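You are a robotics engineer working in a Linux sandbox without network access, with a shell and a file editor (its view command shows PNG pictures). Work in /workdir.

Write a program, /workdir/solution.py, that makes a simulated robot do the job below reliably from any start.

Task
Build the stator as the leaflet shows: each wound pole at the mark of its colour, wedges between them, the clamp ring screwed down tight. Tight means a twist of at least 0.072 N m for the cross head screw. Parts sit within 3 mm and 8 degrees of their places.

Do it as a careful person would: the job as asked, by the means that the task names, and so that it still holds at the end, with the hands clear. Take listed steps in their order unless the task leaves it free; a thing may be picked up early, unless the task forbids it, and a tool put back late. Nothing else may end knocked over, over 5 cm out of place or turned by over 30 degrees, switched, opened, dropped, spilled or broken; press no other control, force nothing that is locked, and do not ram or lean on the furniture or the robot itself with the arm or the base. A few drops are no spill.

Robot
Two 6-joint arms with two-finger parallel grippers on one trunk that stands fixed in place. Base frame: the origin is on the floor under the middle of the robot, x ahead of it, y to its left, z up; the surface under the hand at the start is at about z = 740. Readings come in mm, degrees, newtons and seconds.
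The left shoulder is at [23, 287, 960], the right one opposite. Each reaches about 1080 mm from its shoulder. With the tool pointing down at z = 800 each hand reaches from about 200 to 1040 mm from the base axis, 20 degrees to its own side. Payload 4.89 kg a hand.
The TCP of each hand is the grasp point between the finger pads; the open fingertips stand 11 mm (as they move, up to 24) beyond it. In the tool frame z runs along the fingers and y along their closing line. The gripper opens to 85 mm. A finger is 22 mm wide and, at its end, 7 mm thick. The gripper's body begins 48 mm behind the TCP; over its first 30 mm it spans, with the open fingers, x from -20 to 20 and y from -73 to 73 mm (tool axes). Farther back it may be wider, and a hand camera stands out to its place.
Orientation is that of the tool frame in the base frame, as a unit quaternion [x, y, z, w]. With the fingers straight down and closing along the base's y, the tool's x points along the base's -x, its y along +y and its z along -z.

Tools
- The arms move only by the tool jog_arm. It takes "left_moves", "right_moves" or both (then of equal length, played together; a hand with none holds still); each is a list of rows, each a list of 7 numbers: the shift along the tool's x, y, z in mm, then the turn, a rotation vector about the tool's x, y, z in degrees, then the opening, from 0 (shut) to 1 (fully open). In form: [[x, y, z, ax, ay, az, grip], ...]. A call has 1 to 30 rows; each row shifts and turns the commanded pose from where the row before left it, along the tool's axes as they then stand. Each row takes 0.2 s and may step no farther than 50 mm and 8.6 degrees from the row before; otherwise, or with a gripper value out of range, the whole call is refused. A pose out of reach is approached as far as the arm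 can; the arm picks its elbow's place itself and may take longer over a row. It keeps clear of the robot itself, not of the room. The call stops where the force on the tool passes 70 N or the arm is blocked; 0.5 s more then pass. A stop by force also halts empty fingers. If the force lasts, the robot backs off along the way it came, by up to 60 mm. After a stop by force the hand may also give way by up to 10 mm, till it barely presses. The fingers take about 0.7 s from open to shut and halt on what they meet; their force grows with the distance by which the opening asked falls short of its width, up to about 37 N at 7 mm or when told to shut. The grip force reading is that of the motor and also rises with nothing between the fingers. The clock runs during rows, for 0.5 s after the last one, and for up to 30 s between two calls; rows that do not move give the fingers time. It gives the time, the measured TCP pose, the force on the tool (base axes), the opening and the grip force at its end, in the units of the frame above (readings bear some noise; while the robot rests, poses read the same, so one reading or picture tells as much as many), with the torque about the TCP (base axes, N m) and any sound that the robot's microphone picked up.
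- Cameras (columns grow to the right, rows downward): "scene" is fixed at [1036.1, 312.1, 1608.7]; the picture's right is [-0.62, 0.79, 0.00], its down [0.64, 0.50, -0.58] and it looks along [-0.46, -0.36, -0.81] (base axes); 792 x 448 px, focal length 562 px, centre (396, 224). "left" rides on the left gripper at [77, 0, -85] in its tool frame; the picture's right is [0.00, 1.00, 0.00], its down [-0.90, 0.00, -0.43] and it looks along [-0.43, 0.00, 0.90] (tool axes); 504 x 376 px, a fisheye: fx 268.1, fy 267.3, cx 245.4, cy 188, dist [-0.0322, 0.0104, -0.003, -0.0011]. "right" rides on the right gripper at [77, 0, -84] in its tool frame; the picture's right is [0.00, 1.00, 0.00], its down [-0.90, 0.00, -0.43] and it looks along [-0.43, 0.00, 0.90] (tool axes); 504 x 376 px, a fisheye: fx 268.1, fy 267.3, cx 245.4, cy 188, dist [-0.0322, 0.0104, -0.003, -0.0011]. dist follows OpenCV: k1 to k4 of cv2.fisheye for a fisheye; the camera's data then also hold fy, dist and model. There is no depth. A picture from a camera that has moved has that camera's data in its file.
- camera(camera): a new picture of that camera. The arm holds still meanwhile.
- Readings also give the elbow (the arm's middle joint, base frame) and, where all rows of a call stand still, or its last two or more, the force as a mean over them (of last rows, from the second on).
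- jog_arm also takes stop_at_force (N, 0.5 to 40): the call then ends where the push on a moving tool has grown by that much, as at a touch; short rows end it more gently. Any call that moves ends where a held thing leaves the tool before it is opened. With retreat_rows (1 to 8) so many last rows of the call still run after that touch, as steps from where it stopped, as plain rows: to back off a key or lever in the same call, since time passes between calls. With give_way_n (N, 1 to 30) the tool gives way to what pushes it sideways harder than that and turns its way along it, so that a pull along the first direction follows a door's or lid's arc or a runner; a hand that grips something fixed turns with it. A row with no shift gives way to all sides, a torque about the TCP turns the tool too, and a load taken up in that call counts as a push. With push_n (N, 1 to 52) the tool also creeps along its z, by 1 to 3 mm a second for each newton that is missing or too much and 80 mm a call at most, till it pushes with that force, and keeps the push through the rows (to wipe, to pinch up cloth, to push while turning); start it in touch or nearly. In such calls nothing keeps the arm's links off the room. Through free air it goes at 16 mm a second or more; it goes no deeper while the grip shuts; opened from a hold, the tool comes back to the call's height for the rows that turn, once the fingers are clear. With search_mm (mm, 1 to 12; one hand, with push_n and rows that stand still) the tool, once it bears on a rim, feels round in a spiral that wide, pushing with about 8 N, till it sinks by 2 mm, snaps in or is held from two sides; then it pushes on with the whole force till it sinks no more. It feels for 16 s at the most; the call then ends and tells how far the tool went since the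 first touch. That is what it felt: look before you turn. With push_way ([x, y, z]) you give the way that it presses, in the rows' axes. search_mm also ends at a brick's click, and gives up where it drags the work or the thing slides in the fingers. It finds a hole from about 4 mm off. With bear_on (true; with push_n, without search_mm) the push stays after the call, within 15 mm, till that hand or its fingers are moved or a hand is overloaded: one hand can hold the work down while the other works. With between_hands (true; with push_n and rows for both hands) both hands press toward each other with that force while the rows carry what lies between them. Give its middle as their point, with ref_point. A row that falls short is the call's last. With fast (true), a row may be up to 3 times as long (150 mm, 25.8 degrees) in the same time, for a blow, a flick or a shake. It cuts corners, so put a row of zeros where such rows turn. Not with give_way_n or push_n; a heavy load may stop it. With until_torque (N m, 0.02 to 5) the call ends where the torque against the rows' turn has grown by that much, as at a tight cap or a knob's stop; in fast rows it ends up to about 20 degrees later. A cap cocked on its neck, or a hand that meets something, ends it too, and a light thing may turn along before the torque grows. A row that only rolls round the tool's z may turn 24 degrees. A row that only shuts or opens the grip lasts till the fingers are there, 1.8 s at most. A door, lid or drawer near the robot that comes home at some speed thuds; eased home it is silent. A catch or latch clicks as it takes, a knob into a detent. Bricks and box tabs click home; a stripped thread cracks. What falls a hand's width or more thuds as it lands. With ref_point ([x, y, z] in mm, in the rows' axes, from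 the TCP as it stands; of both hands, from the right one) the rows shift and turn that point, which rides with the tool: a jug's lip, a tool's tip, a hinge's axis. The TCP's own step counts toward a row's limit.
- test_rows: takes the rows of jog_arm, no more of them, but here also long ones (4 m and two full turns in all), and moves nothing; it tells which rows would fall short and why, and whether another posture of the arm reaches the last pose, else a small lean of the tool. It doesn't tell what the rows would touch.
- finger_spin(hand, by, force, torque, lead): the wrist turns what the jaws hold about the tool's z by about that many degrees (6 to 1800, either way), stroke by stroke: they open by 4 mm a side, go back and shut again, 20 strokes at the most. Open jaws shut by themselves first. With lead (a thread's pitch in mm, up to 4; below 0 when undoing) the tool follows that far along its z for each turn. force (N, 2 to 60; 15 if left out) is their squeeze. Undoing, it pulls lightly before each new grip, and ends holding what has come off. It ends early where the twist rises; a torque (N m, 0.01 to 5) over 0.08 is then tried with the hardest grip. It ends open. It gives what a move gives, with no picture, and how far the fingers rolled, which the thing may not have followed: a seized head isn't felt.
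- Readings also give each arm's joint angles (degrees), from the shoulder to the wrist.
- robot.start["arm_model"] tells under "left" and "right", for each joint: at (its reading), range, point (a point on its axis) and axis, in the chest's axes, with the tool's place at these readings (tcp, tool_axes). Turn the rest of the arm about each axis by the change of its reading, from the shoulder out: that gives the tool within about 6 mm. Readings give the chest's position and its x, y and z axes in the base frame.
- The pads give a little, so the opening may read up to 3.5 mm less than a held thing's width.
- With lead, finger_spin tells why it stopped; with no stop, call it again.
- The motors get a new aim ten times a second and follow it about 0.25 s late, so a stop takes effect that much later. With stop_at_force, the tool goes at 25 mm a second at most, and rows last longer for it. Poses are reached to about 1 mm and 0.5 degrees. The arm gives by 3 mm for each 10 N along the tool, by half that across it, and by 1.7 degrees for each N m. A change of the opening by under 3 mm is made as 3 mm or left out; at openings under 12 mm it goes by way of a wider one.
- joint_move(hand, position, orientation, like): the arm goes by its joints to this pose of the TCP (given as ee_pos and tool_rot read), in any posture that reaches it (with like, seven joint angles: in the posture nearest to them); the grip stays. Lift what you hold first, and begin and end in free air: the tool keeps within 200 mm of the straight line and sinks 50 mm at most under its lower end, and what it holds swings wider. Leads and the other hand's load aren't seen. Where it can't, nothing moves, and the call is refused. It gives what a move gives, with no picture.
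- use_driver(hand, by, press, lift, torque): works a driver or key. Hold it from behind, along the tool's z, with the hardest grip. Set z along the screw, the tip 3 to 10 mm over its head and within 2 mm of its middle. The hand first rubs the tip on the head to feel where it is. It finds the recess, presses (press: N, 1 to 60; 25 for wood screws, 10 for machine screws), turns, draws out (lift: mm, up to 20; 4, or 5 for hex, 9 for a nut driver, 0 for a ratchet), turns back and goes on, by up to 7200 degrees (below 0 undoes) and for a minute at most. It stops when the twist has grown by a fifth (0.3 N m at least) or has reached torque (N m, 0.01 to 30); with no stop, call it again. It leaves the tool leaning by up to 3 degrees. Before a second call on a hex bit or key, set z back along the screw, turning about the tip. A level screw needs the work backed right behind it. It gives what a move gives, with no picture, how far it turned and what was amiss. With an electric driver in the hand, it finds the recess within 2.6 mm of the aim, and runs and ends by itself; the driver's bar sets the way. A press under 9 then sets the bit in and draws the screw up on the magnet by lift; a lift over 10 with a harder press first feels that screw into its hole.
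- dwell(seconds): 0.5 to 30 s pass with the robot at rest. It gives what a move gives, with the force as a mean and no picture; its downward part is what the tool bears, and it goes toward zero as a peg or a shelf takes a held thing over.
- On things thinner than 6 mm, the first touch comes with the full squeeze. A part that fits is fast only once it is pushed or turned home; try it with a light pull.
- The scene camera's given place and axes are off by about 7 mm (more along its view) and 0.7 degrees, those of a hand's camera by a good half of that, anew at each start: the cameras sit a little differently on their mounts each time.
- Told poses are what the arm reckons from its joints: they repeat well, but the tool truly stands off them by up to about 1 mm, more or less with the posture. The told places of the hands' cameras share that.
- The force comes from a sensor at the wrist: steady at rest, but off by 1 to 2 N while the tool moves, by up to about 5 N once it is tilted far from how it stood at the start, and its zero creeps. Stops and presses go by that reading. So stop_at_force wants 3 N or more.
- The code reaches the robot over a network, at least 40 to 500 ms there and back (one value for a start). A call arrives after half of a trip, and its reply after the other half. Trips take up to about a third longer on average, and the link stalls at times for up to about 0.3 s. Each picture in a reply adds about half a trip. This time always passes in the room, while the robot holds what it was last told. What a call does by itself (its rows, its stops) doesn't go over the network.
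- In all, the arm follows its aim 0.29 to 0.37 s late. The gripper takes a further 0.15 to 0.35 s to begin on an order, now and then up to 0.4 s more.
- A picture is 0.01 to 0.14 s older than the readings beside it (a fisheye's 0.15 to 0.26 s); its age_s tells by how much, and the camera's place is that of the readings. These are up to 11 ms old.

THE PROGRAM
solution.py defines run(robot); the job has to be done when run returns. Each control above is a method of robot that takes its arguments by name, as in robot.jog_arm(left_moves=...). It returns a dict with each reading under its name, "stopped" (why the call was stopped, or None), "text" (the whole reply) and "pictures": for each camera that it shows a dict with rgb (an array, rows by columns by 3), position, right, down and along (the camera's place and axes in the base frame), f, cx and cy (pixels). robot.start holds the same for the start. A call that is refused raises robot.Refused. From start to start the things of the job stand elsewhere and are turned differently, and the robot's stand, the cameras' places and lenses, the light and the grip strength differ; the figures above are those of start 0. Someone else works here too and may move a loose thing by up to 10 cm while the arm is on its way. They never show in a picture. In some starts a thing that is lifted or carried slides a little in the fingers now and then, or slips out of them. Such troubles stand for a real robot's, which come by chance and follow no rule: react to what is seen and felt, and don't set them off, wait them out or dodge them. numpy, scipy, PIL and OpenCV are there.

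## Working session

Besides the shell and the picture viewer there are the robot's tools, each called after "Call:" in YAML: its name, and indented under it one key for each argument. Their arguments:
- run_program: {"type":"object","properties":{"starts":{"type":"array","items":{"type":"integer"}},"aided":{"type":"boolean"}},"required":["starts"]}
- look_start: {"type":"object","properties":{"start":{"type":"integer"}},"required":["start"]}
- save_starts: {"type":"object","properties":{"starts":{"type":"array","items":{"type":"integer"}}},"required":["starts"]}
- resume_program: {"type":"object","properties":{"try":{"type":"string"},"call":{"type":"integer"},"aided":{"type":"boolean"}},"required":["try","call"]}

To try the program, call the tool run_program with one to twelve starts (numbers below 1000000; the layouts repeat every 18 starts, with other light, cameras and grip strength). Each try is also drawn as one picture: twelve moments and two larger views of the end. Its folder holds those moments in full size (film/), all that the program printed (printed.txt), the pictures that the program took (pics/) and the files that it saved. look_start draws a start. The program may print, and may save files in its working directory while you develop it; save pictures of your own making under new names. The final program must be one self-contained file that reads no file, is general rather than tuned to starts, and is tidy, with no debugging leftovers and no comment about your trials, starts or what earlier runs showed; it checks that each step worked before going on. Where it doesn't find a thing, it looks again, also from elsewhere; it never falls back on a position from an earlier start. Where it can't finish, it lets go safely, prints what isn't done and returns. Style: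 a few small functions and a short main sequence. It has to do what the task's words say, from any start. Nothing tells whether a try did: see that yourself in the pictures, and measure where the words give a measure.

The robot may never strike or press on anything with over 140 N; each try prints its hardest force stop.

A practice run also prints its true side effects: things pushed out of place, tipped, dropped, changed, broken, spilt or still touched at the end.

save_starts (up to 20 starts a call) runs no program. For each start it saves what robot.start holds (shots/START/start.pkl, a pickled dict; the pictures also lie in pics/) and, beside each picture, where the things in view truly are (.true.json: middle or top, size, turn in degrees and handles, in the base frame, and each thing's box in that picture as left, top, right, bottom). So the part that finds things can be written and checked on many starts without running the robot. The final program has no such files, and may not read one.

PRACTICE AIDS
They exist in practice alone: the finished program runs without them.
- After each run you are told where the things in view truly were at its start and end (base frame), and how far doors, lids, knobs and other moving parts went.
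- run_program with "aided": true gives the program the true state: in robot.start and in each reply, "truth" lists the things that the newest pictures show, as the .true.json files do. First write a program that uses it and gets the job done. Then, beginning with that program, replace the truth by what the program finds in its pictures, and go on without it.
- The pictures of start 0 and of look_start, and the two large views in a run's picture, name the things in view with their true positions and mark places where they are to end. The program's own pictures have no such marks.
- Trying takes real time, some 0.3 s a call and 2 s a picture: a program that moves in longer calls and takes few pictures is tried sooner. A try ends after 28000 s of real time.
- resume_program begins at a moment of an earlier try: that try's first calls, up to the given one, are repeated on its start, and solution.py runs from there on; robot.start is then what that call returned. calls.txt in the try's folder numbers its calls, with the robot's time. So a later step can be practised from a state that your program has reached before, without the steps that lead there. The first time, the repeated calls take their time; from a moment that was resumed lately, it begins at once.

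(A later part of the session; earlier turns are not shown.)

```bash
cd /workdir; ls; ls dev dev/src; wc -l dev/src/* dev/debug.py; cat dev/build.sh; cat dev/src/10*; cat dev/src/20*
```

```text
dev
pics
runs
shots
solution.py
start0
dev:
base0.py
base1.py
build.sh
data.py
debug.py
geo.py
lib.py
mont.py
show.py
src
vis0.py

dev/src:
10_geometry.py
20_shapes.py
30_vision.py
40_arm.py
50_kinds.py
60_bench.py
70_build.py
80_screws.py
90_main.py
   73 dev/src/10_geometry.py
  153 dev/src/20_shapes.py
  182 dev/src/30_vision.py
  181 dev/src/40_arm.py
   89 dev/src/50_kinds.py
  190 dev/src/60_bench.py
  145 dev/src/70_build.py
  142 dev/src/80_screws.py
   14 dev/src/90_main.py
   92 dev/debug.py
 1261 total
#!/bin/bash
# build.sh [final | STATEFILE]
cd /workdir/dev
cat src/*.py > /workdir/solution.py
if [ "$1" != final ]; then
  if [ -n "$1" ]; then sed "s#^_RESUME = None#_RESUME = '$(realpath /workdir/runs/$1)'#" debug.py >> /workdir/solution.py; else cat debug.py >> /workdir/solution.py; fi
fi
python3 -c "import sys; sys.path.insert(0,'/workdir'); sys.dont_write_bytecode=True; import solution; print('ok')"
"""Builds the six pole stator in its jig: disc, poles, wedges, clamp ring and screws.

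Things are found by fitting models of their edges and colours to the hand cameras'
pictures. Lengths are in mm and angles in degrees; a pose is a 4 x 4 matrix.
"""
from collections import namedtuple
from dataclasses import dataclass
from functools import lru_cache
from itertools import islice, product

import cv2
import numpy as np
from numpy.linalg import inv, norm
from scipy.optimize import least_squares
from scipy.spatial.transform import Rotation

TABLE = 740.0
UP = np.array([0.0, 0.0, 1.0])


class Failure(Exception):
    """A step did not work."""


# ------------------------------------------------------------------ poses

def pose(place=(0, 0, 0), yaw=0.0, pitch=0.0, roll=0.0):
    T = np.eye(4)
    T[:3, :3] = Rotation.from_euler("ZYX", [yaw, pitch, roll], degrees=True).as_matrix()
    T[:3, 3] = place
    return T


def nudges(steps):
    """Poses from rows of a shift and a rotation vector."""
    steps = np.asarray(steps, float)
    T = np.zeros(steps.shape[:-1] + (4, 4)) + np.eye(4)
    T[..., :3, :3] = Rotation.from_rotvec(steps[..., 3:], degrees=True).as_matrix()
    T[..., :3, 3] = steps[..., :3]
    return T


def step_between(A, B):
    """The shift and rotation vector that lead from A to B, in A's axes."""
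    D = inv(A) @ B
    return np.r_[D[:3, 3], Rotation.from_matrix(D[:3, :3]).as_rotvec(degrees=True)]


def moved(T, shift):
    return pose(shift) @ T


def place(T):
    return T[:3, 3]


def apply(T, points):
    return np.asarray(points, float) @ np.swapaxes(T[..., :3, :3], -1, -2) + (
        T[..., None, :3, 3] if T.ndim > 2 else T[:3, 3])


def polar(radius, angle, z=0.0):
    return np.array([radius * np.cos(np.radians(angle)), radius * np.sin(np.radians(angle)), z])


def unit(v):
    return v / (norm(v, axis=-1, keepdims=True) + 1e-9)


def gap(a, b):
    """The distance between two points as seen from above."""
    return norm(np.asarray(a)[..., :2] - np.asarray(b)[..., :2], axis=-1)


# ------------------------------------------------------------------ shapes

# hue, its spread, least and most saturation, least brightness against the table's
COLOURS = {"red": (2, 12, 0.48, 2, 0.15), "yellow": (50, 11, 0.45, 2, 0.15), "blue": (226, 22, 0.33, 2, 0.15),
           "green": (135, 30, 0.3, 2, 0.15), "wood": (27, 13, 0.23, 0.72, 0.15), "pine": (33, 11, 0.36, 0.8, 1.35),
           "grey": (0, 999, -1, 0.23, 0.15), "steel": (0, 999, -1, 0.38, 0.15)}


def circle(radius, centre=(0, 0), sides=24):
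    return np.array([polar(radius, a)[:2] + centre[:2] for a in np.arange(sides) * 360 / sides])


def rectangle(x0, x1, half):
    return np.array([(x0, -half), (x1, -half), (x1, half), (x0, half)], float)


def turned(outline, angle):
    return np.asarray(outline, float) @ pose(yaw=angle)[:2, :2].T


def along(a, b, spacing):
    n = max(1, round(norm(b - a) / spacing))
    return a + np.outer((np.arange(n) + 0.5) / n, b - a)


class Shape:
    """How a thing looks: points on its edges, coloured spots, and boxes that hide them."""

    def __init__(self, spacing):
        self.spacing = spacing
        self.edges = np.zeros((0, 13))  # point, direction, the two faces' normals, smooth
        self.spots = np.zeros((0, 7))  # point, normal, colour
        self.boxes = np.zeros((0, 2, 3))

    def edge(self, a, b, face, other, smooth=False):
        rows = [np.r_[p, unit(b - a), face, other, smooth] for p in along(a, b, self.spacing)]
        self.edges = np.vstack([self.edges, *rows])

    def spot(self, points, normal, colour):
        if colour:
            rows = [np.r_[p, normal, list(COLOURS).index(colour)] for p in points]
            self.spots = np.vstack([self.spots, *rows])
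        return self

    def paint(self, outline, z, colour=None):
        """A flat outline that runs anticlockwise round its colour."""
        corners = np.c_[outline, np.full(len(outline), z)]
        for a, b in zip(corners, np.roll(corners, -1, 0)):
            self.edge(a, b, UP, UP)
            self.spot(along(a, b, 2 * self.spacing) + 2 * np.cross(UP, unit(b - a)), UP, colour)
        return self

    def prism(self, outline, low, high, colour=None, hides=False, taper=1.0, ends=(True, True)):
        """An upright prism whose top is the outline times taper; a clockwise outline makes a hole."""
        feet = np.c_[outline, np.full(len(outline), low)]
        heads = np.c_[np.multiply(outline, taper), np.full(len(outline), high)]
        sides = unit(np.cross(np.roll(feet, -1, 0) - feet, heads - feet))
        for k, side in enumerate(sides):
            after = (k + 1) % len(sides)
            self.edge(feet[k], heads[k], side, sides[k - 1], side @ sides[k - 1] > 0.85)
            for corners, way, sharp in zip((feet, heads), (-UP, UP), ends):
                if sharp is not None:
                    self.edge(corners[k], corners[after], side, way if sharp else side)
                if sharp:
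                    self.spot(along(corners[k], corners[after], 2 * self.spacing) - 2 * side, way, colour)
            if high - low > 10:
                for foot, head in zip(*(along(c[k], c[after], 2 * self.spacing) for c in (feet, heads))):
                    self.spot(along(foot, head, 2 * self.spacing), side, colour)
        if hides:
            self.boxes = np.vstack([self.boxes, [[feet.min(0) + 0.3, heads.max(0) - 0.3]]])
        return self

    def between(self, low, high=np.inf):
        """The slice of the shape between two heights."""
        part = Shape(self.spacing)
        part.edges, part.spots = (rows[(rows[:, 2] >= low) & (rows[:, 2] <= high)] for rows in (self.edges, self.spots))
        part.boxes = self.boxes
        return part

    @property
    def points(self):
        return np.vstack([self.edges[:, :3], self.spots[:, :3]])


POLE_ANGLES = {"red": (0, 180), "yellow": (60, 240), "blue": (120, 300)}
LUG_ANGLES, LUG_RADIUS, RIM = (30, 150, 270), 76.0, 48.0


def jig_shape():
    shape = Shape(5).paint(circle(67, sides=72), RIM).paint(rectangle(-92, 92, 92), 8)
    slot = [(50.5, -13.5), (50.5, -4.5), (58.5, -7), (58.5, 7), (50.5, 4.5), (50.5, 13.5)]
    shape.paint(np.vstack([turned(slot, a) for a in range(0, 360, 60)]), RIM)
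    for colour, angles in POLE_ANGLES.items():
        for a in angles:
            shape.paint(circle(3.5, polar(62.8, a), 10), RIM, colour)
            shape.paint(turned(rectangle(73, 90, 8.5), a), 8, colour)
    for a in LUG_ANGLES:
        shape.paint(circle(8, polar(LUG_RADIUS, a), 12), RIM)
        shape.paint(circle(2.3, polar(LUG_RADIUS, a), 8), RIM)
    shape.boxes = np.array([[(-x, -y, 9), (x, y, RIM - 1)] for x, y in ((62, 25), (47, 47), (25, 62))])
    return shape


def disc_shape():
    shape = Shape(6).prism(circle(48.5, sides=48), 0, 2, "grey").prism(circle(20.3), 2, 18, "grey")
    return shape.paint(circle(17), 18)


def pole_shape(colour):
    shape = Shape(3.5).prism(rectangle(-6, 6, 8), 43.5, 56.5, colour, True)
    shape.prism(rectangle(-9, -7.5, 16), 0, 43.5, colour).prism(rectangle(7.8, 9.3, 16), 0, 43.5, colour)
    shape.boxes = np.vstack([shape.boxes, [[(-8.7, -15, 1), (9, 15, 42.5)]]])
    shape.prism(rectangle(-14.5, -9, 11.7), 8, 38, "grey", True)
    return shape.prism([(9.3, -4.1), (17.2, -6.5), (17.2, 6.5), (9.3, 4.1)], 8, 38, "grey", True)


def wedge_shape():
    return Shape(3).prism([(-7, 2), (-7, -2), (7, -10.25), (7, 10.25)], 14, 55, "green")


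def ring_shape():
    shape = Shape(6).prism(circle(66.5, sides=60), 0, 10, "grey").prism(circle(53, sides=48)[::-1], 0, 10, "grey")
    for a in LUG_ANGLES:
        shape.paint(circle(8.25, polar(LUG_RADIUS, a), 16), 10, "grey")
        shape.paint(circle(3.2, polar(LUG_RADIUS, a), 10), 10)
    return shape


def screw_shape():
    shape = Shape(1.5).prism(circle(4.25, sides=16), 13.5, 17.5, hides=True)
    return shape.prism(circle(2.4, sides=16), 5, 13.5, ends=(True, None)).spot([(0, 0, 18)], UP, "steel")


def driver_shape():
    shape = Shape(4).prism(circle(0.9, sides=16), 0, 4, taper=3.3, ends=(False, None))
    shape.prism(circle(3, sides=16), 4, 15.5, ends=(None, False)).prism(circle(3, sides=16), 15.5, 95, ends=(None, None))
    shape.prism(circle(11.5), 101, 124, "red", taper=1.08, ends=(False, False))
    shape.prism(circle(12.4), 124, 155, taper=1.27, ends=(None, None)).prism(circle(15.8), 155, 186, ends=(None, False))
    return shape.prism(circle(15.8), 186, 201, "red", taper=0.95, ends=(None, True))


def leaflet_shape():
    """The leaflet's face, which leans back from its foot on the x axis."""
    shape, rise, normal = Shape(15), np.array([0, -134.0, 265]), unit(np.array([0, 265.0, 134]))
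    left, right = np.array([-210.0, 0, 0]), np.array([210.0, 0, 0])
    for a, b in ((left, right), (left, left + rise), (right, right + rise), (left + rise, right + rise)):
        shape.edge(a, b, normal, normal)
    for foot in along(left, right, 20):
        shape.spot(along(foot, foot + rise, 20), normal, "grey")
        shape.spot([foot + (0, y, 0) for y in (6, 14, 22)], UP, "wood")
    return shape
```

```bash
cd /workdir; cat dev/src/30*; cat dev/src/40*
```

```text
# ------------------------------------------------------------------ seeing

def finger_length(width):
    """How far the fingertips stand beyond the TCP at this opening."""
    return np.sqrt(57.5 ** 2 - (37 - (85.4 - width) / 2) ** 2) - 33


def hand_boxes(width):
    """The fingers and the gripper's body as boxes in the tool frame."""
    end, half = finger_length(width), width / 2
    finger = [[(-11, half, end - 37), (11, half + 8, end)], [(-11, half, end - 37), (11, half + 13, end - 20)],
              [(-14, half, -36), (14, half + 22, -14)], [(-18, half, -50), (18, half + 38, -26)]]
    mirrored = [[(a[0], -b[1], a[2]), (b[0], -a[1], b[2])] for a, b in finger]
    return np.array(finger + mirrored + [[(-20, -73, -100), (20, 73, -44)]])


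def hidden(points, eye, boxes):
    """Whether a box lies between each point and the eye."""
    ends = (boxes[:, :, None] - points) / (eye - points + 1e-9)
    enter, leave = ends.min(1).max(-1), ends.max(1).min(-1)
    return ((enter < leave) & (leave > 0) & (enter < 1)).any(0)


def edge_field(rgb):
    """Edge directions as doubled angles, their strength scaled by the contrast around."""
    image = cv2.resize(rgb, None, fx=2, fy=2, interpolation=cv2.INTER_CUBIC).astype(np.float32)
    image = cv2.GaussianBlur(image * (100 / np.median(image[:400])), (0, 0), 1.0)
    gx, gy = cv2.Sobel(image, -1, 1, 0), cv2.Sobel(image, -1, 0, 1)
    xx, xy, yy = (gx * gx).sum(2), (gx * gy).sum(2), (gy * gy).sum(2)
    strength = np.sqrt(xx + yy) + 1e-3
    scale = strength * (1.5 * cv2.GaussianBlur(strength, (0, 0), 3) + 30)
    return np.dstack([(yy - xx) / scale, -2 * xy / scale])


def colour_maps(rgb):
    image = cv2.GaussianBlur(rgb.astype(np.float32), (0, 0), 0.6)
    hue, saturation, value = cv2.split(cv2.cvtColor(image + 1, cv2.COLOR_RGB2HSV))
    brown = (abs(hue - 25) < 12) & (saturation > 0.25) & (value > 20)
    brightness = value / (np.median(value[brown]) if brown.sum() > 500 else 80)
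    return [np.clip(0.5 + np.min([(spread - abs((hue - middle + 180) % 360 - 180)) / 6, (saturation - least) / 0.1,
                                  (most - saturation) / 0.1, (brightness - darkest) / 0.2], 0), 0, 1).astype(np.float32)
            for middle, spread, least, most, darkest in COLOURS.values()]


def sample(image, pixels):
    return cv2.remap(image, pixels.astype(np.float32), None, cv2.INTER_LINEAR)


class View:
    """A picture from a hand's camera."""

    def __init__(self, picture, arm):
        self.arm, self.tool, self.boxes = arm, arm.pose, hand_boxes(arm.width)
        self.told = pose(picture["position"])
        axes = np.array([picture["right"], picture["down"], picture["along"]]).T
        self.told[:3, :3] = Rotation.from_matrix(axes).as_matrix()
        self.focal = np.array([picture["f"], picture["fy"]], np.float32)
        self.centre = np.array([picture["cx"], picture["cy"]], np.float32)
        self.bend = np.array([*picture["dist"][::-1], 1], np.float32)
        self.size = np.array(picture["rgb"].shape[1::-1])
        self.field, self.colours = edge_field(picture["rgb"]), colour_maps(picture["rgb"])

    @property
    def camera(self):
        return self.told @ self.arm.mount

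    def pixels(self, points, T=np.eye(4)):
        q = apply(inv(self.camera) @ T, points).astype(np.float32 if T.ndim > 2 else float)
        off = np.hypot(q[..., 0], q[..., 1]) + 1e-6
        angle = np.arctan2(off, q[..., 2])
        return q[..., :2] * (angle * np.polyval(self.bend, angle ** 2) / off)[..., None] * self.focal + self.centre

    def shows(self, points):
        """Whether the points lie in the picture and clear of the fingers."""
        pixels, to_tool = self.pixels(points), inv(self.tool)
        inside = ((pixels > 3) & (pixels < self.size - 4)).all(-1) & (norm(pixels - self.centre, axis=-1) < 255)
        return inside & ~hidden(apply(to_tool, points), apply(to_tool, place(self.camera)), self.boxes)

    def scorer(self, shape, T):
        """A function that rates poses near T by the edges and the colours that show here."""
        eye, edges, spots = apply(inv(T), place(self.camera)), shape.edges, shape.spots
        front = [((eye - edges[:, :3]) * edges[:, k:k + 3]).sum(1) > 0 for k in (6, 9)]
        edges = edges[np.where(edges[:, 12], front[0] ^ front[1], front[0] | front[1])]
        spots = spots[(unit(eye - spots[:, :3]) * spots[:, 3:6]).sum(1) > 0.2]
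        edges, spots = (rows[~hidden(rows[:, :3], eye, shape.boxes) & self.shows(apply(T, rows[:, :3]))]
                        for rows in (edges, spots))
        run = (self.pixels(edges[:, :3] + edges[:, 3:6], T) - self.pixels(edges[:, :3], T)) @ [1, 1j]
        weight = run ** 2 / (abs(run) + 1e-6)

        def rate(poses):
            sums = np.zeros((len(poses), 4)) + [0, abs(run).sum(), 0, len(spots)]
            if len(edges):
                field = sample(self.field, 2 * self.pixels(edges[:, :3], poses) + 0.5)
                sums[:, 0] = field[..., 0] @ weight.real + field[..., 1] @ weight.imag
            for colour in set(spots[:, 6]):
                pixels = self.pixels(spots[spots[:, 6] == colour, :3], poses)
                sums[:, 2] += sample(self.colours[int(colour)], pixels).sum(1)
            return sums
        return rate


def rating(scorers, poses):
    edge, length, colour, count = sum(rate(poses) for rate in scorers).T
    return 0.7 * edge / (length + 20) + 0.3 * colour / (count + 1)


def nudged(T, steps, pivot=None):
    """T shifted along and turned about a pivot's axes; by default the base's axes at T's place."""
    pivot = pose(place(T)) if pivot is None else pivot
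    return pivot @ nudges(steps) @ inv(pivot) @ T


def fit(shape, T, views, spans, pivot=None, grain=1.0):
    """The pose within spans (shifts and turns) of T that suits the views best, and its rating."""
    pivot = pose(place(T)) if pivot is None else pivot
    points = apply(inv(pivot) @ T, shape.edges[:, :3])
    pixel = grain * min(norm(place(view.camera) - apply(pivot, points.mean(0))) / view.focal[0] for view in views)
    levers = np.radians([np.percentile(norm(np.delete(points, k, 1), axis=1), 80) for k in range(3)])
    step = np.r_[[2 * pixel] * 3, np.minimum(3 * pixel / levers, 15)] * (np.array(spans) > 0)
    grids = [np.arange(-(span // size), span // size + 1) * size if span else [0] for span, size in zip(spans, step)]
    shifts = np.array(list(product(*grids[:3], [0], [0], [0])))
    starts = []
    for turn in product([0], [0], [0], *grids[3:]):
        scores = rating([view.scorer(shape, nudged(T, turn, pivot)) for view in views], nudged(T, shifts + turn, pivot))
        starts.append((scores.max(), shifts[scores.argmax()] + turn))
    around = np.array(list(product(*[(0, -size, size) if size else [0] for size in step])))
    results = []
    for _, best in sorted(starts, key=lambda start: -start[0])[:4]:
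        scorers = [view.scorer(shape, nudged(T, best, pivot)) for view in views]
        for scale in (0.5, 0.5, 0.25, 0.25, 0.12, 0.12, 0.06):
            scores = rating(scorers, nudged(T, best + around * scale, pivot))
            best = best + around[scores.argmax()] * scale
        results.append((nudged(T, best, pivot), scores.max()))
    return max(results, key=lambda result: result[1])


class Chart:
    """The colours that views show over the table, layer by layer, as seen from above."""
    CELL = 4.0

    def __init__(self, views):
        self.views, self.layers = views, {}
        self.grid = np.dstack(np.meshgrid(np.arange(250, 1150, self.CELL), np.arange(-600, 600, self.CELL)))

    def layer(self, height):
        if height not in self.layers:
            points = np.dstack([self.grid, np.full(self.grid.shape[:2], TABLE + height)])
            total, weights = 0, 1e-3
            for view in self.views:
                weight = view.shows(points.reshape(-1, 3)).reshape(points.shape[:2])
                weight = weight * (400 / norm(points - place(view.camera), axis=-1)) ** 2
                pixels = view.pixels(points)
                total += np.array([sample(colour, pixels) for colour in view.colours]) * weight
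                weights += weight
            self.layers[height] = dict(zip(COLOURS, total / weights))
        return self.layers[height]

    def share(self, colour, height, inner, outer):
        """The share of a colour in a ring round each cell; for "no" and a colour, what is left."""
        span = np.arange(-(outer // self.CELL), outer // self.CELL + 1) * self.CELL
        radius = np.hypot(*np.meshgrid(span, span))
        ring = ((radius >= inner) & (radius <= outer)).astype(float)
        share = cv2.filter2D(self.layer(height)[colour.split()[-1]], -1, ring / ring.sum())
        return np.clip(1 - 3 * share if colour.startswith("no ") else share, 0, 1)

    def is_bare(self, spot, radius):
        """Whether only the table's top shows round a spot."""
        near = gap(self.grid, spot) < radius
        return near.any() and (self.layer(0)["wood"] - self.layer(0)["pine"])[near].mean() > 0.9

    def peaks(self, signs, count, apart, centre=None):
        """The places where all the signs of a thing come together most strongly."""
        votes, found = np.prod([self.share(*sign) for sign in signs], 0), []
        if centre is not None:
            votes[gap(self.grid, centre) > 460] = 0
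        floor = 0.08 * votes.max()
        while len(found) < count and votes.max() > floor:
            found.append(np.r_[self.grid.reshape(-1, 2)[votes.argmax()], TABLE])
            votes[gap(self.grid, found[-1]) < apart] = 0
        return found


# ------------------------------------------------------------------ arms

def pointing(yaw, tilt=0.0):
    """The tool at the origin, pointing down but for a tilt about its closing line."""
    return pose(yaw=yaw, pitch=180 - tilt)


def backed(T, distance):
    return T @ pose((0, 0, -distance))


def box_points(boxes, spacing):
    grids = [[np.linspace(a, b, int(np.ceil((b - a) / spacing)) + 1) for a, b in zip(*box)] for box in boxes]
    return np.array([point for grid in grids for point in product(*grid)])


BODY = box_points([[(-20, -73, -100), (20, 73, -48)], [(68, -14, -112), (96, 14, -84)],
                   [(-57, -20, -120), (-28, 20, -82)], [(-38, -38, -190), (38, 38, -98)]], 20)
BALL = np.array([polar(np.cos(dip), a, -np.sin(dip)) for dip in (0, 0.5, 1.0, 1.5) for a in range(0, 360, 30)])


@lru_cache(None)
def hand_points(width):
    return np.vstack([box_points(hand_boxes(width)[:-1], 9), BODY])


class Relief:
    """How high things stand over the table, each grown by its margin."""
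    CELL = 2.0

    def __init__(self, things):
        self.heights = np.full((700, 800), TABLE, np.float32)
        for margin in {thing.kind.margin for thing in things}:
            points = np.vstack([apply(t.pose, t.kind.shape.points) for t in things if t.kind.margin == margin])
            layer, size = np.zeros_like(self.heights), int(2 * margin / self.CELL) + 1
            np.maximum.at(layer, self.cells(points), points[:, 2])
            layer = cv2.dilate(layer, cv2.getStructuringElement(cv2.MORPH_ELLIPSE, (size, size)))
            self.heights = np.maximum(self.heights, layer + max(0, margin - 4))

    def cells(self, points):
        cells = np.round((points[:, :2] + (0, 800)) / self.CELL).astype(int)
        return tuple(np.clip(cells, 0, np.subtract(self.heights.shape, 1)).T)

    def clearance(self, points):
        return (points[:, 2] - self.heights[self.cells(points)]).min()


class Arm:
    """One arm. Its posture is: swing, radius, TCP height, and the wrist's pitch, side tilt and roll."""

    def __init__(self, robot, name):
        self.robot, self.name, self.reading = robot, name, robot.start
        self.side = 1 if name == "right" else -1
        self.base = np.array([60, -420.0 * self.side, 960])
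        self.mount = np.eye(4)  # where the camera truly sits, from where it is told to
        self.opening = 85.0
        self.load = np.zeros((0, 3))  # points of what it holds, in the tool frame

    def read(self, name):
        return np.array(self.reading[f"{self.name}_{name}"], float)

    @property
    def pose(self):
        T = pose(self.read("ee_pos"))
        T[:3, :3] = Rotation.from_quat(self.read("tool_rot")).as_matrix()
        return T

    @property
    def width(self):
        return float(self.read("gripper_width"))

    def posture(self, T):
        """The postures for tool poses, and how far each stretches the arm."""
        wrist = T[..., :3, 3] - 242 * T[..., :3, 2] - self.base
        out = np.maximum(norm(wrist[..., :2], axis=-1), 134)
        swing = np.arctan2(wrist[..., 1], wrist[..., 0]) - np.arcsin(self.side * 133.5 / out)
        ahead, left = ((np.cos(a)[..., None] * T[..., 0, :3] + np.sin(a)[..., None] * T[..., 1, :3])
                       for a in (swing, swing + np.pi / 2))
        pitch = np.arctan2(-ahead[..., 2], -T[..., 2, 2])
        radius = np.sqrt(out ** 2 - 133.5 ** 2) - 100 * np.cos(pitch)
        angles = np.degrees([swing, pitch, np.arcsin(left[..., 2]), np.arctan2(-left[..., 0], left[..., 1])])
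        posture = np.stack([angles[0], radius, T[..., 2, 3], *angles[1:]], -1)
        return posture, np.hypot(radius, wrist[..., 2] + 100 * np.sin(pitch))

    def tool_at(self, posture):
        swing, radius, height, pitch, tilt, roll = posture
        T = pose(yaw=swing) @ pose((radius + 100 * np.cos(np.radians(pitch)), self.side * 133.5, 0), 0, pitch, tilt)
        T = moved(T @ pose(yaw=roll) @ pointing(0) @ pose((0, 0, 242)), self.base)
        T[2, 3] = height
        return T

    def reaches(self, T, spare=0):
        posture, stretch = self.posture(T)
        return (stretch < 808 - spare) & (posture[..., 1] > 130) & (abs(posture[..., 5]) < 171 - spare) & (
            T[..., 2, 2] < -0.55)

    def points(self, T, width):
        """Points on the hand, the wrist and the forearm."""
        (swing, radius, _, pitch, _, _), stretch = self.posture(T)
        wrist = place(backed(T, 242))
        knuckle = wrist - 100 * pose(yaw=swing, pitch=pitch)[:3, 0]
        forearm = self.base + polar(radius, swing, knuckle[2] - self.base[2])
        rise = np.arccos(min(1, (stretch ** 2 - 26800) / (784 * stretch))) - np.arctan2(knuckle[2] - self.base[2], radius)
        to_elbow = polar(-np.cos(rise), swing, np.sin(rise))
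        balls = [wrist, knuckle, (knuckle + forearm) / 2, forearm, forearm + 70 * to_elbow, forearm + 140 * to_elbow]
        return np.vstack([apply(T, hand_points(round(width)))] + [centre + 48 * BALL for centre in balls])

    def clearance(self, T, relief, width):
        return relief.clearance(self.points(T, width))

    def sweep(self, a, b):
        """Tool poses from posture a to posture b, each within a row's step of the one before."""
        count = 1
        while norm(b - a) > 0.01:
            poses = [self.tool_at(a + (b - a) * k / count) for k in range(count + 1)]
            steps = np.array([step_between(A, B) for A, B in zip(poses, poses[1:])])
            excess = max(norm(steps[:, :3], axis=1).max() / 42, norm(steps[:, 3:], axis=1).max() / 8)
            if excess <= 1:
                return poses[1:]
            count = int(count * excess) + 1
        return []

    def route(self, goal, relief):
        """Legs that lead up, over and down to the goal, clear of all things."""
        def clearance(T):
            return relief.clearance(np.vstack([self.points(T, self.width), apply(T, self.load)]))

        start, end = (self.posture(T)[0] for T in (self.pose, goal))
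        needs = [min(clearance(self.pose), 8) - 1, 8, min(clearance(goal), 8) - 1]
        low, high = sorted((start[2], end[2]))
        for rise, pull in sorted(product((0, 25, 60, 110, 170, 230, 290), (0, 40, 100, 180, 260)), key=sum):
            height, radius = max(low + rise, min(high, 930)), max(start[1], end[1]) - pull
            stops = [start, *(np.r_[p[0], min(p[1], radius), max(p[2], height), p[3:]] for p in (start, end)), end]
            legs = [self.sweep(a, b) for a, b in zip(stops, stops[1:])]
            if all(self.reaches(T, -4) and clearance(T) >= need for leg, need in zip(legs, needs) for T in leg):
                return legs
        raise Failure(f"the {self.name} arm has no clear way")

    def play(self, poses, **options):
        """Takes the tool through the poses; tells whether something stopped it."""
        poses = [self.pose, *poses]
        rows = [[*step_between(A, B).tolist(), self.opening / 85] for A, B in zip(poses, poses[1:])]
        for first in range(0, len(rows), 30):
            self.reading = self.robot.jog_arm(**{f"{self.name}_moves": rows[first:first + 30]}, **options)
            if self.reading["stopped"]:
                return True
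        return False

    def line(self, goal, step=25.0, **options):
        start = self.pose
        way = step_between(start, goal)
        count = int(max(norm(way[:3]) / step, norm(way[3:]) / 8)) + 1
        return self.play([start @ nudges(way * (k + 1) / count) for k in range(count)], **options)

    def settle(self, goal):
        """Goes straight to a near pose, and again while the reading is off."""
        for _ in range(3):
            miss = step_between(self.pose, goal)
            if norm(miss[:3]) > 0.35 or norm(miss[3:]) > 0.35:
                self.line(goal)

    def travel(self, goal, relief):
        for leg in self.route(goal, relief):
            if self.play(leg):
                raise Failure(f"the {self.name} arm was stopped on its way")

    def lower(self, depth, step=2.0, force=4):
        """Goes down by depth at most; tells whether it touched something."""
        return self.line(moved(self.pose, -depth * UP), step, stop_at_force=force)

    def fingers(self, opening):
        if opening != self.opening:
            self.opening = float(opening)
            self.play([self.pose])
        if opening:
            self.load = np.zeros((0, 3))

    def look(self):
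        return View(self.robot.camera(camera=self.name)["pictures"][self.name], self)
```

```bash
cd /workdir; cat dev/src/50*; cat dev/src/60*
```

```text
# ------------------------------------------------------------------ the parts

Grasp = namedtuple("Grasp", "pose width cost")


def pinches(spots, lowest, width, half_length, cost=0.0, tilts=(0, 15, 30, 45)):
    """Grasps at (point, yaw) spots, with the pads' lowest corner at a height in the part's frame."""
    grasps = []
    for (point, yaw), tilt, sign in product(spots, tilts, (1, -1)):
        if tilt or sign > 0:
            corner = np.r_[point[:2], lowest] - polar(sign * (min(11, half_length + 1) * (1 - tilt / 60) if tilt else 11), yaw)
            T = moved(pointing(yaw, sign * tilt), corner) @ pose((-11 * sign, 0, -finger_length(width)))
            grasps.append(Grasp(T, width, cost + tilt))
    return grasps


def round_about(step, radius=0.0, first=0):
    return [(polar(radius, a), a + quarter) for a in range(first, first + 360, step) for quarter in (90, 270)[:1 + (radius > 0)]]


@dataclass(eq=False)
class Kind:
    """A kind of thing: how it is found, held and put in."""
    name: str
    shape: Shape
    signs: list = ()  # colour, height, inner and outer radius of what marks it from above
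    count: int = 1
    faint: float = 0.0  # the least rating of a sighting from afar
    sure: float = 0.0  # the least rating of a sighting from close by
    turn: float = 0.0  # how far its yaw must be searched
    stands: float = 0.0  # its height over the table where it waits
    margin: float = 4.0  # how wide a berth the hand gives it
    grasps: list = ()
    play: float = 16.0  # how much wider than it the fingers open to take it
    slack: float = 8.0  # and to let it go
    entry: float = 0.0  # from how high over its seat it is lowered
    bite: float = 0.0  # how high over its seat it may first meet something
    drop: float = 0.0  # how high over its seat it is let go
    crown: float = 0.0  # from which height on it shows when seated


def pole_kind(colour):
    grasps = []
    for askew in (0, 10, -10, 20, -20, 30, -30):
        cost, tilts = (40 + abs(askew), (30, 45, 55)) if askew else (0, (0, 15, 30, 45, 55))
        grasps += pinches(round_about(180, first=askew), 46, 12 + abs(askew) / 5, 8, cost, tilts)
        grasps += pinches(round_about(180, first=askew + 90), 46, 16 + abs(askew) / 8, 6, cost + 12, tilts)
    signs = [(colour, 50, 0, 10), (colour, 25, 0, 16), ("no " + colour, 40, 34, 44), ("wood", 10, 34, 44)]
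    return Kind(colour + " pole", pole_shape(colour), signs, count=2, faint=0.2, sure=0.36, turn=180,
                grasps=grasps, entry=68, bite=40, crown=42)


JIG = Kind("jig", jig_shape(), [("grey", RIM, 52, 66)] + [(colour, 8, 72, 92) for colour in POLE_ANGLES], sure=0.45)
LEAFLET = Kind("leaflet", leaflet_shape(), margin=16)
POLES = {colour: pole_kind(colour) for colour in POLE_ANGLES}
DISC = Kind("disc", disc_shape(), [("grey", 2, 24, 44), ("grey", 2, 44, 48), ("wood", 2, 54, 64)], faint=0.52, sure=0.5,
            grasps=pinches(round_about(30), 5, 40.6, 10, tilts=(0, 10, 20, 30)), slack=9, entry=58, bite=46)
WEDGE = Kind("wedge", wedge_shape(), [("green", 55, 0, 6), ("green", 35, 0, 6)], count=6, faint=0.33, sure=0.42, turn=180,
             stands=4, grasps=pinches(round_about(180), 43, 14, 8), play=12, slack=5,
             entry=68, bite=50, drop=17, crown=54)
RING = Kind("clamp ring", ring_shape(), [("grey", 10, 55, 65), ("wood", 5, 0, 44), ("wood", 5, 72, 82)], faint=0.5, sure=0.5,
            turn=60, grasps=pinches(round_about(120, 59.5, 90), 3, 13.5, 10, tilts=(0, 10, 20)), entry=40, bite=24, drop=15, crown=9)
SCREW = Kind("screw", screw_shape(), [("steel", 18, 0, 4), ("pine", 9, 8, 12), ("pine", 9, 20, 30)], count=3, faint=0.2,
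             sure=0.25, stands=4, grasps=pinches(round_about(30), 13.7, 8.5, 4, tilts=(0, 15, 23, 30)), play=12, slack=6, entry=34, bite=14)
DRIVER = Kind("driver", driver_shape(), [("red", 200, 0, 12), ("pine", 55, 8, 16), ("red", 105, 0, 8)], faint=0.25, sure=0.3,
              stands=6, margin=14, play=28, slack=28, entry=70,
              grasps=[Grasp(backed(moved(pointing(yaw, 43), 170 * UP), 6), 32, 0) for yaw in range(0, 360, 10)])
PARTS = (DISC, *POLES.values(), WEDGE, RING, SCREW)


@dataclass(eq=False)
class Thing:
    kind: Kind
    pose: np.ndarray


def steps():
    """The leaflet's steps: each a kind of part and its seats in the jig, with a seat's like poses."""
    def seat(radius, angle, height, turn=360):
        return [pose(polar(radius, angle, height), angle + yaw) for yaw in range(0, 360, turn)]

    yield DISC, [seat(0, 0, 8, 30)]
    for colour, angles in POLE_ANGLES.items():
        yield POLES[colour], [seat(41.1, a, 10) for a in angles]
    yield WEDGE, [seat(44, a, 10) for a in range(30, 360, 60)]
    yield RING, [seat(0, 0, RIM, 120)]
    yield SCREW, [seat(LUG_RADIUS, a, 45, 30) for a in LUG_ANGLES]


# ------------------------------------------------------------------ the bench

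def best_views(shape, T, views, count=2):
    """The nearest views that show most of a thing."""
    points = apply(T, shape.edges[::4, :3])
    shown = [(view.shows(points).mean(), view) for view in views]
    most = max(share for share, _ in shown)
    views = [view for share, view in shown if share >= 0.75 * most]
    return sorted(views, key=lambda view: norm(place(view.camera) - place(T)))[:count]


class Bench:
    """The arms, and what is known of the things before them."""

    def __init__(self, robot):
        self.arms = [Arm(robot, "left"), Arm(robot, "right")]
        self.jig, self.driver, self.chart = None, None, None
        self.fixed, self.loose = [], []
        self.surveys = 0

    def relief(self, but=None):
        return Relief([thing for thing in self.fixed + self.loose if thing is not but])

    def park(self, arm):
        goal = moved(pointing(0), (350, -400 * arm.side, 1150))
        if norm(place(arm.pose) - place(goal)) > 20:
            arm.travel(goal, self.relief())

    def call(self, arm):
        """Gets the other arm out of this one's way."""
        for other in self.arms:
            if other is not arm and gap(place(other.pose), other.base) > 320:
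                self.park(other)

    def survey(self):
        """Pictures of the whole table from above, each time from somewhat other places."""
        views, (dx, dy) = [], ((0, 0), (-50, 70), (20, -70))[self.surveys % 3]
        self.surveys += 1
        for arm in self.arms:
            if self.jig is not None:
                self.call(arm)
            arm.fingers(0)
            for x, tilt in ((850, 15), (700, 0), (480, 0)):
                goal = moved(pointing(0, tilt), (x + dx, -(170 + dy) * arm.side, 1080))
                if arm.reaches(goal):
                    arm.travel(goal, self.relief())
                    views.append(arm.look())
            self.park(arm)
        return views

    def sightings(self, kind, chart):
        """The things of a kind that a chart shows round the jig, the likeliest first."""
        found = []
        for point in chart.peaks(kind.signs, kind.count + 3, 16 if kind is SCREW else 26, place(self.jig)):
            guess = pose(point + kind.stands * UP)
            T, score = fit(kind.shape, guess, best_views(kind.shape, guess, chart.views), (10, 10, 0, 0, 0, kind.turn))
            on_jig = abs(apply(inv(self.jig), place(T))[:2]).max() < 98
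            if score > kind.faint and not on_jig and all(gap(place(T), place(other)) > 15 for _, other in found):
                found.append((score - gap(place(T), place(self.jig)) / 4000, T))
        return [Thing(kind, T) for _, T in sorted(found, key=lambda pair: -pair[0])]

    def take_stock(self, views):
        self.chart, self.loose = Chart(views), []
        for kind in PARTS:
            missing = kind.count - sum(thing.kind is kind for thing in self.fixed)
            self.loose += self.sightings(kind, self.chart)[:missing] if missing else []

    def find_fixtures(self, views):
        """Finds the jig, the driver and the leaflet, which stands behind the jig; tells whether it did."""
        chart = Chart(views)
        fits = [fit(JIG.shape, pose(point), best_views(JIG.shape, pose(point), views, 1), (20, 20, 0, 0, 0, 180))
                for point in chart.peaks(JIG.signs, 2, 80)]
        jig, score = max(fits, key=lambda result: result[1], default=(None, 0))
        if score < JIG.sure:
            return False
        self.jig = calibrate(views, jig)
        drivers = self.sightings(DRIVER, chart)
        if not drivers:
            return False
        leaflet = self.jig @ pose((0, -220, 0))
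        near = best_views(LEAFLET.shape, leaflet, views, 3)
        for spans, grain in (((150, 150, 0, 0, 0, 20), 5), ((20, 20, 0, 0, 0, 4), 1)):
            leaflet = fit(LEAFLET.shape, leaflet, near, spans, grain=grain)[0]
        self.driver = drivers[0]
        self.fixed = [Thing(JIG, self.jig), Thing(LEAFLET, leaflet), self.driver]
        return True

    def views_of_jig(self, arm):
        """Pictures of the jig with the hand turned three ways."""
        relief, centre = self.relief(), apply(self.jig, RIM * UP)
        outward = np.degrees(np.arctan2(*(centre - arm.base)[1::-1]))
        views = []
        for roll in (-110, 0, 110):
            goals = [pose(centre, outward, -tilt) @ pointing(roll + more) @ pose((-35, 0, -120))
                     for tilt in (0, 10, 20, 30) for more in (0, 25, -25)]
            goals = [T for T in goals if arm.reaches(T, 5) and arm.clearance(T, relief, 0) > 30]
            if goals:
                arm.travel(goals[0], relief)
                views.append(arm.look())
        return views

    def explore(self):
        views = self.survey()
        while not self.find_fixtures(views):
            if self.surveys == 3:
                raise Failure("the jig or the driver was not found")
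            views = self.survey()
        for arm in self.arms:
            self.call(arm)
            views += self.views_of_jig(arm)
        self.jig = self.fixed[0].pose = calibrate(views, self.jig)
        self.take_stock(views)


def calibrate(views, jig):
    """Works out how the cameras sit on the hands from their views of the jig; gives the jig's pose."""
    arms = sorted({view.arm for view in views}, key=lambda arm: arm.name)
    marks = JIG.shape.edges[::6, :3]
    for spans in ((12, 12, 12, 0, 0, 0), (3, 3, 3, 0, 0, 2)):
        sights = []
        for view in views:
            shown = view.shows(apply(jig, marks))
            T, score = fit(JIG.shape, jig, [view], spans) if shown.mean() > 0.7 else (None, 0)
            if score > JIG.sure:
                sights.append((view, marks[shown], view.pixels(marks[shown], T)))

        def errors(x):
            for arm, mount in zip(arms, x[3:].reshape(-1, 6)):
                arm.mount = nudges(mount)
            T = nudged(jig, (x[0], x[1], 0, 0, 0, x[2]))
            misses = [(view.pixels(points, T) - pixels).ravel() / 3 for view, points, pixels in sights]
            return np.concatenate(misses + [x[3:] / np.tile([4, 4, 6, 0.4, 0.4, 0.4], len(arms))])

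        x = least_squares(errors, np.zeros(3 + 6 * len(arms)), loss="soft_l1").x
        errors(x)
        jig = nudged(jig, (x[0], x[1], 0, 0, 0, x[2]))
    return jig


Plan = namedtuple("Plan", "arm grasp goal")


def plans(bench, thing, goals, entry, drop, relief):
    """The ways to take a thing to one of the goals with one grasp, the best first."""
    kind, options = thing.kind, []
    grasps = np.array([grasp.pose for grasp in kind.grasps])
    takes, puts = thing.pose @ grasps, np.array(goals)[None] @ grasps[:, None]
    for arm in bench.arms:
        fits = arm.reaches(takes, 3) & arm.reaches(moved(takes, 25 * UP), 3)
        fits = fits[:, None] & arm.reaches(puts, 3) & arm.reaches(moved(puts, entry * UP), 3)
        now, take, put = (arm.posture(T)[0] for T in (arm.pose, takes, puts))
        turning = abs(take[:, 5] - now[5])[:, None] + abs(put[..., 5] - take[:, None, 5])
        costs = np.array([grasp.cost for grasp in kind.grasps])[:, None] + turning / 40 + (
            put[..., 1] + take[:, None, 1]) / 100 + 3 * (now[2] > 1100)
        options += [(costs[g, s], Plan(arm, kind.grasps[g], goals[s])) for g, s in zip(*np.nonzero(fits))]
    for _, plan in sorted(options, key=lambda option: option[0]):
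        put = moved(plan.goal @ plan.grasp.pose, drop * UP)
        if can_take(plan, thing, relief) and plan.arm.clearance(put, relief, plan.grasp.width + kind.slack) > -0.5:
            yield plan


def can_take(plan, thing, relief):
    take, opening = thing.pose @ plan.grasp.pose, plan.grasp.width + thing.kind.play
    return plan.arm.reaches(take) and all(
        plan.arm.clearance(backed(take, distance), relief, opening) > 0.5 for distance in (0, 25, 50))


def free_spots(bench, thing):
    """Bare places on the table between the jig and the things round it, the nearest to the robot first."""
    others = np.vstack([apply(t.pose, t.kind.shape.points) for t in bench.fixed + bench.loose if t is not thing])
    room = norm(thing.kind.shape.points[:, :2], axis=1).max() + 35
    spots = [apply(bench.jig, polar(radius, a)) for radius in range(140, 300, 30) for a in range(0, 360, 15)]
    spots = [spot for spot in spots if gap(others, spot).min() > room and bench.chart.is_bare(spot, room - 10)]
    return sorted(spots, key=lambda spot: min(gap(spot, arm.base) for arm in bench.arms))


def choose_plan(bench, thing, seats):
    """A plan that takes the thing to a seat, or else to a place on the table from where one does."""
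    kind, relief = thing.kind, bench.relief(but=thing)
    plan = next(plans(bench, thing, seats, kind.entry, kind.drop, relief), None)
    if plan and plan.grasp.cost <= 32:
        return plan
    for spot in free_spots(bench, thing)[:12]:
        stops = [T for T in (pose(spot, yaw) for yaw in range(0, 360, 30))
                 if any(way.grasp.cost <= 20 for way in islice(plans(bench, Thing(kind, T), seats, kind.entry, kind.drop, relief), 1))]
        for way in plans(bench, thing, stops, 25, 0, relief) if stops else ():
            return way
    return plan
```

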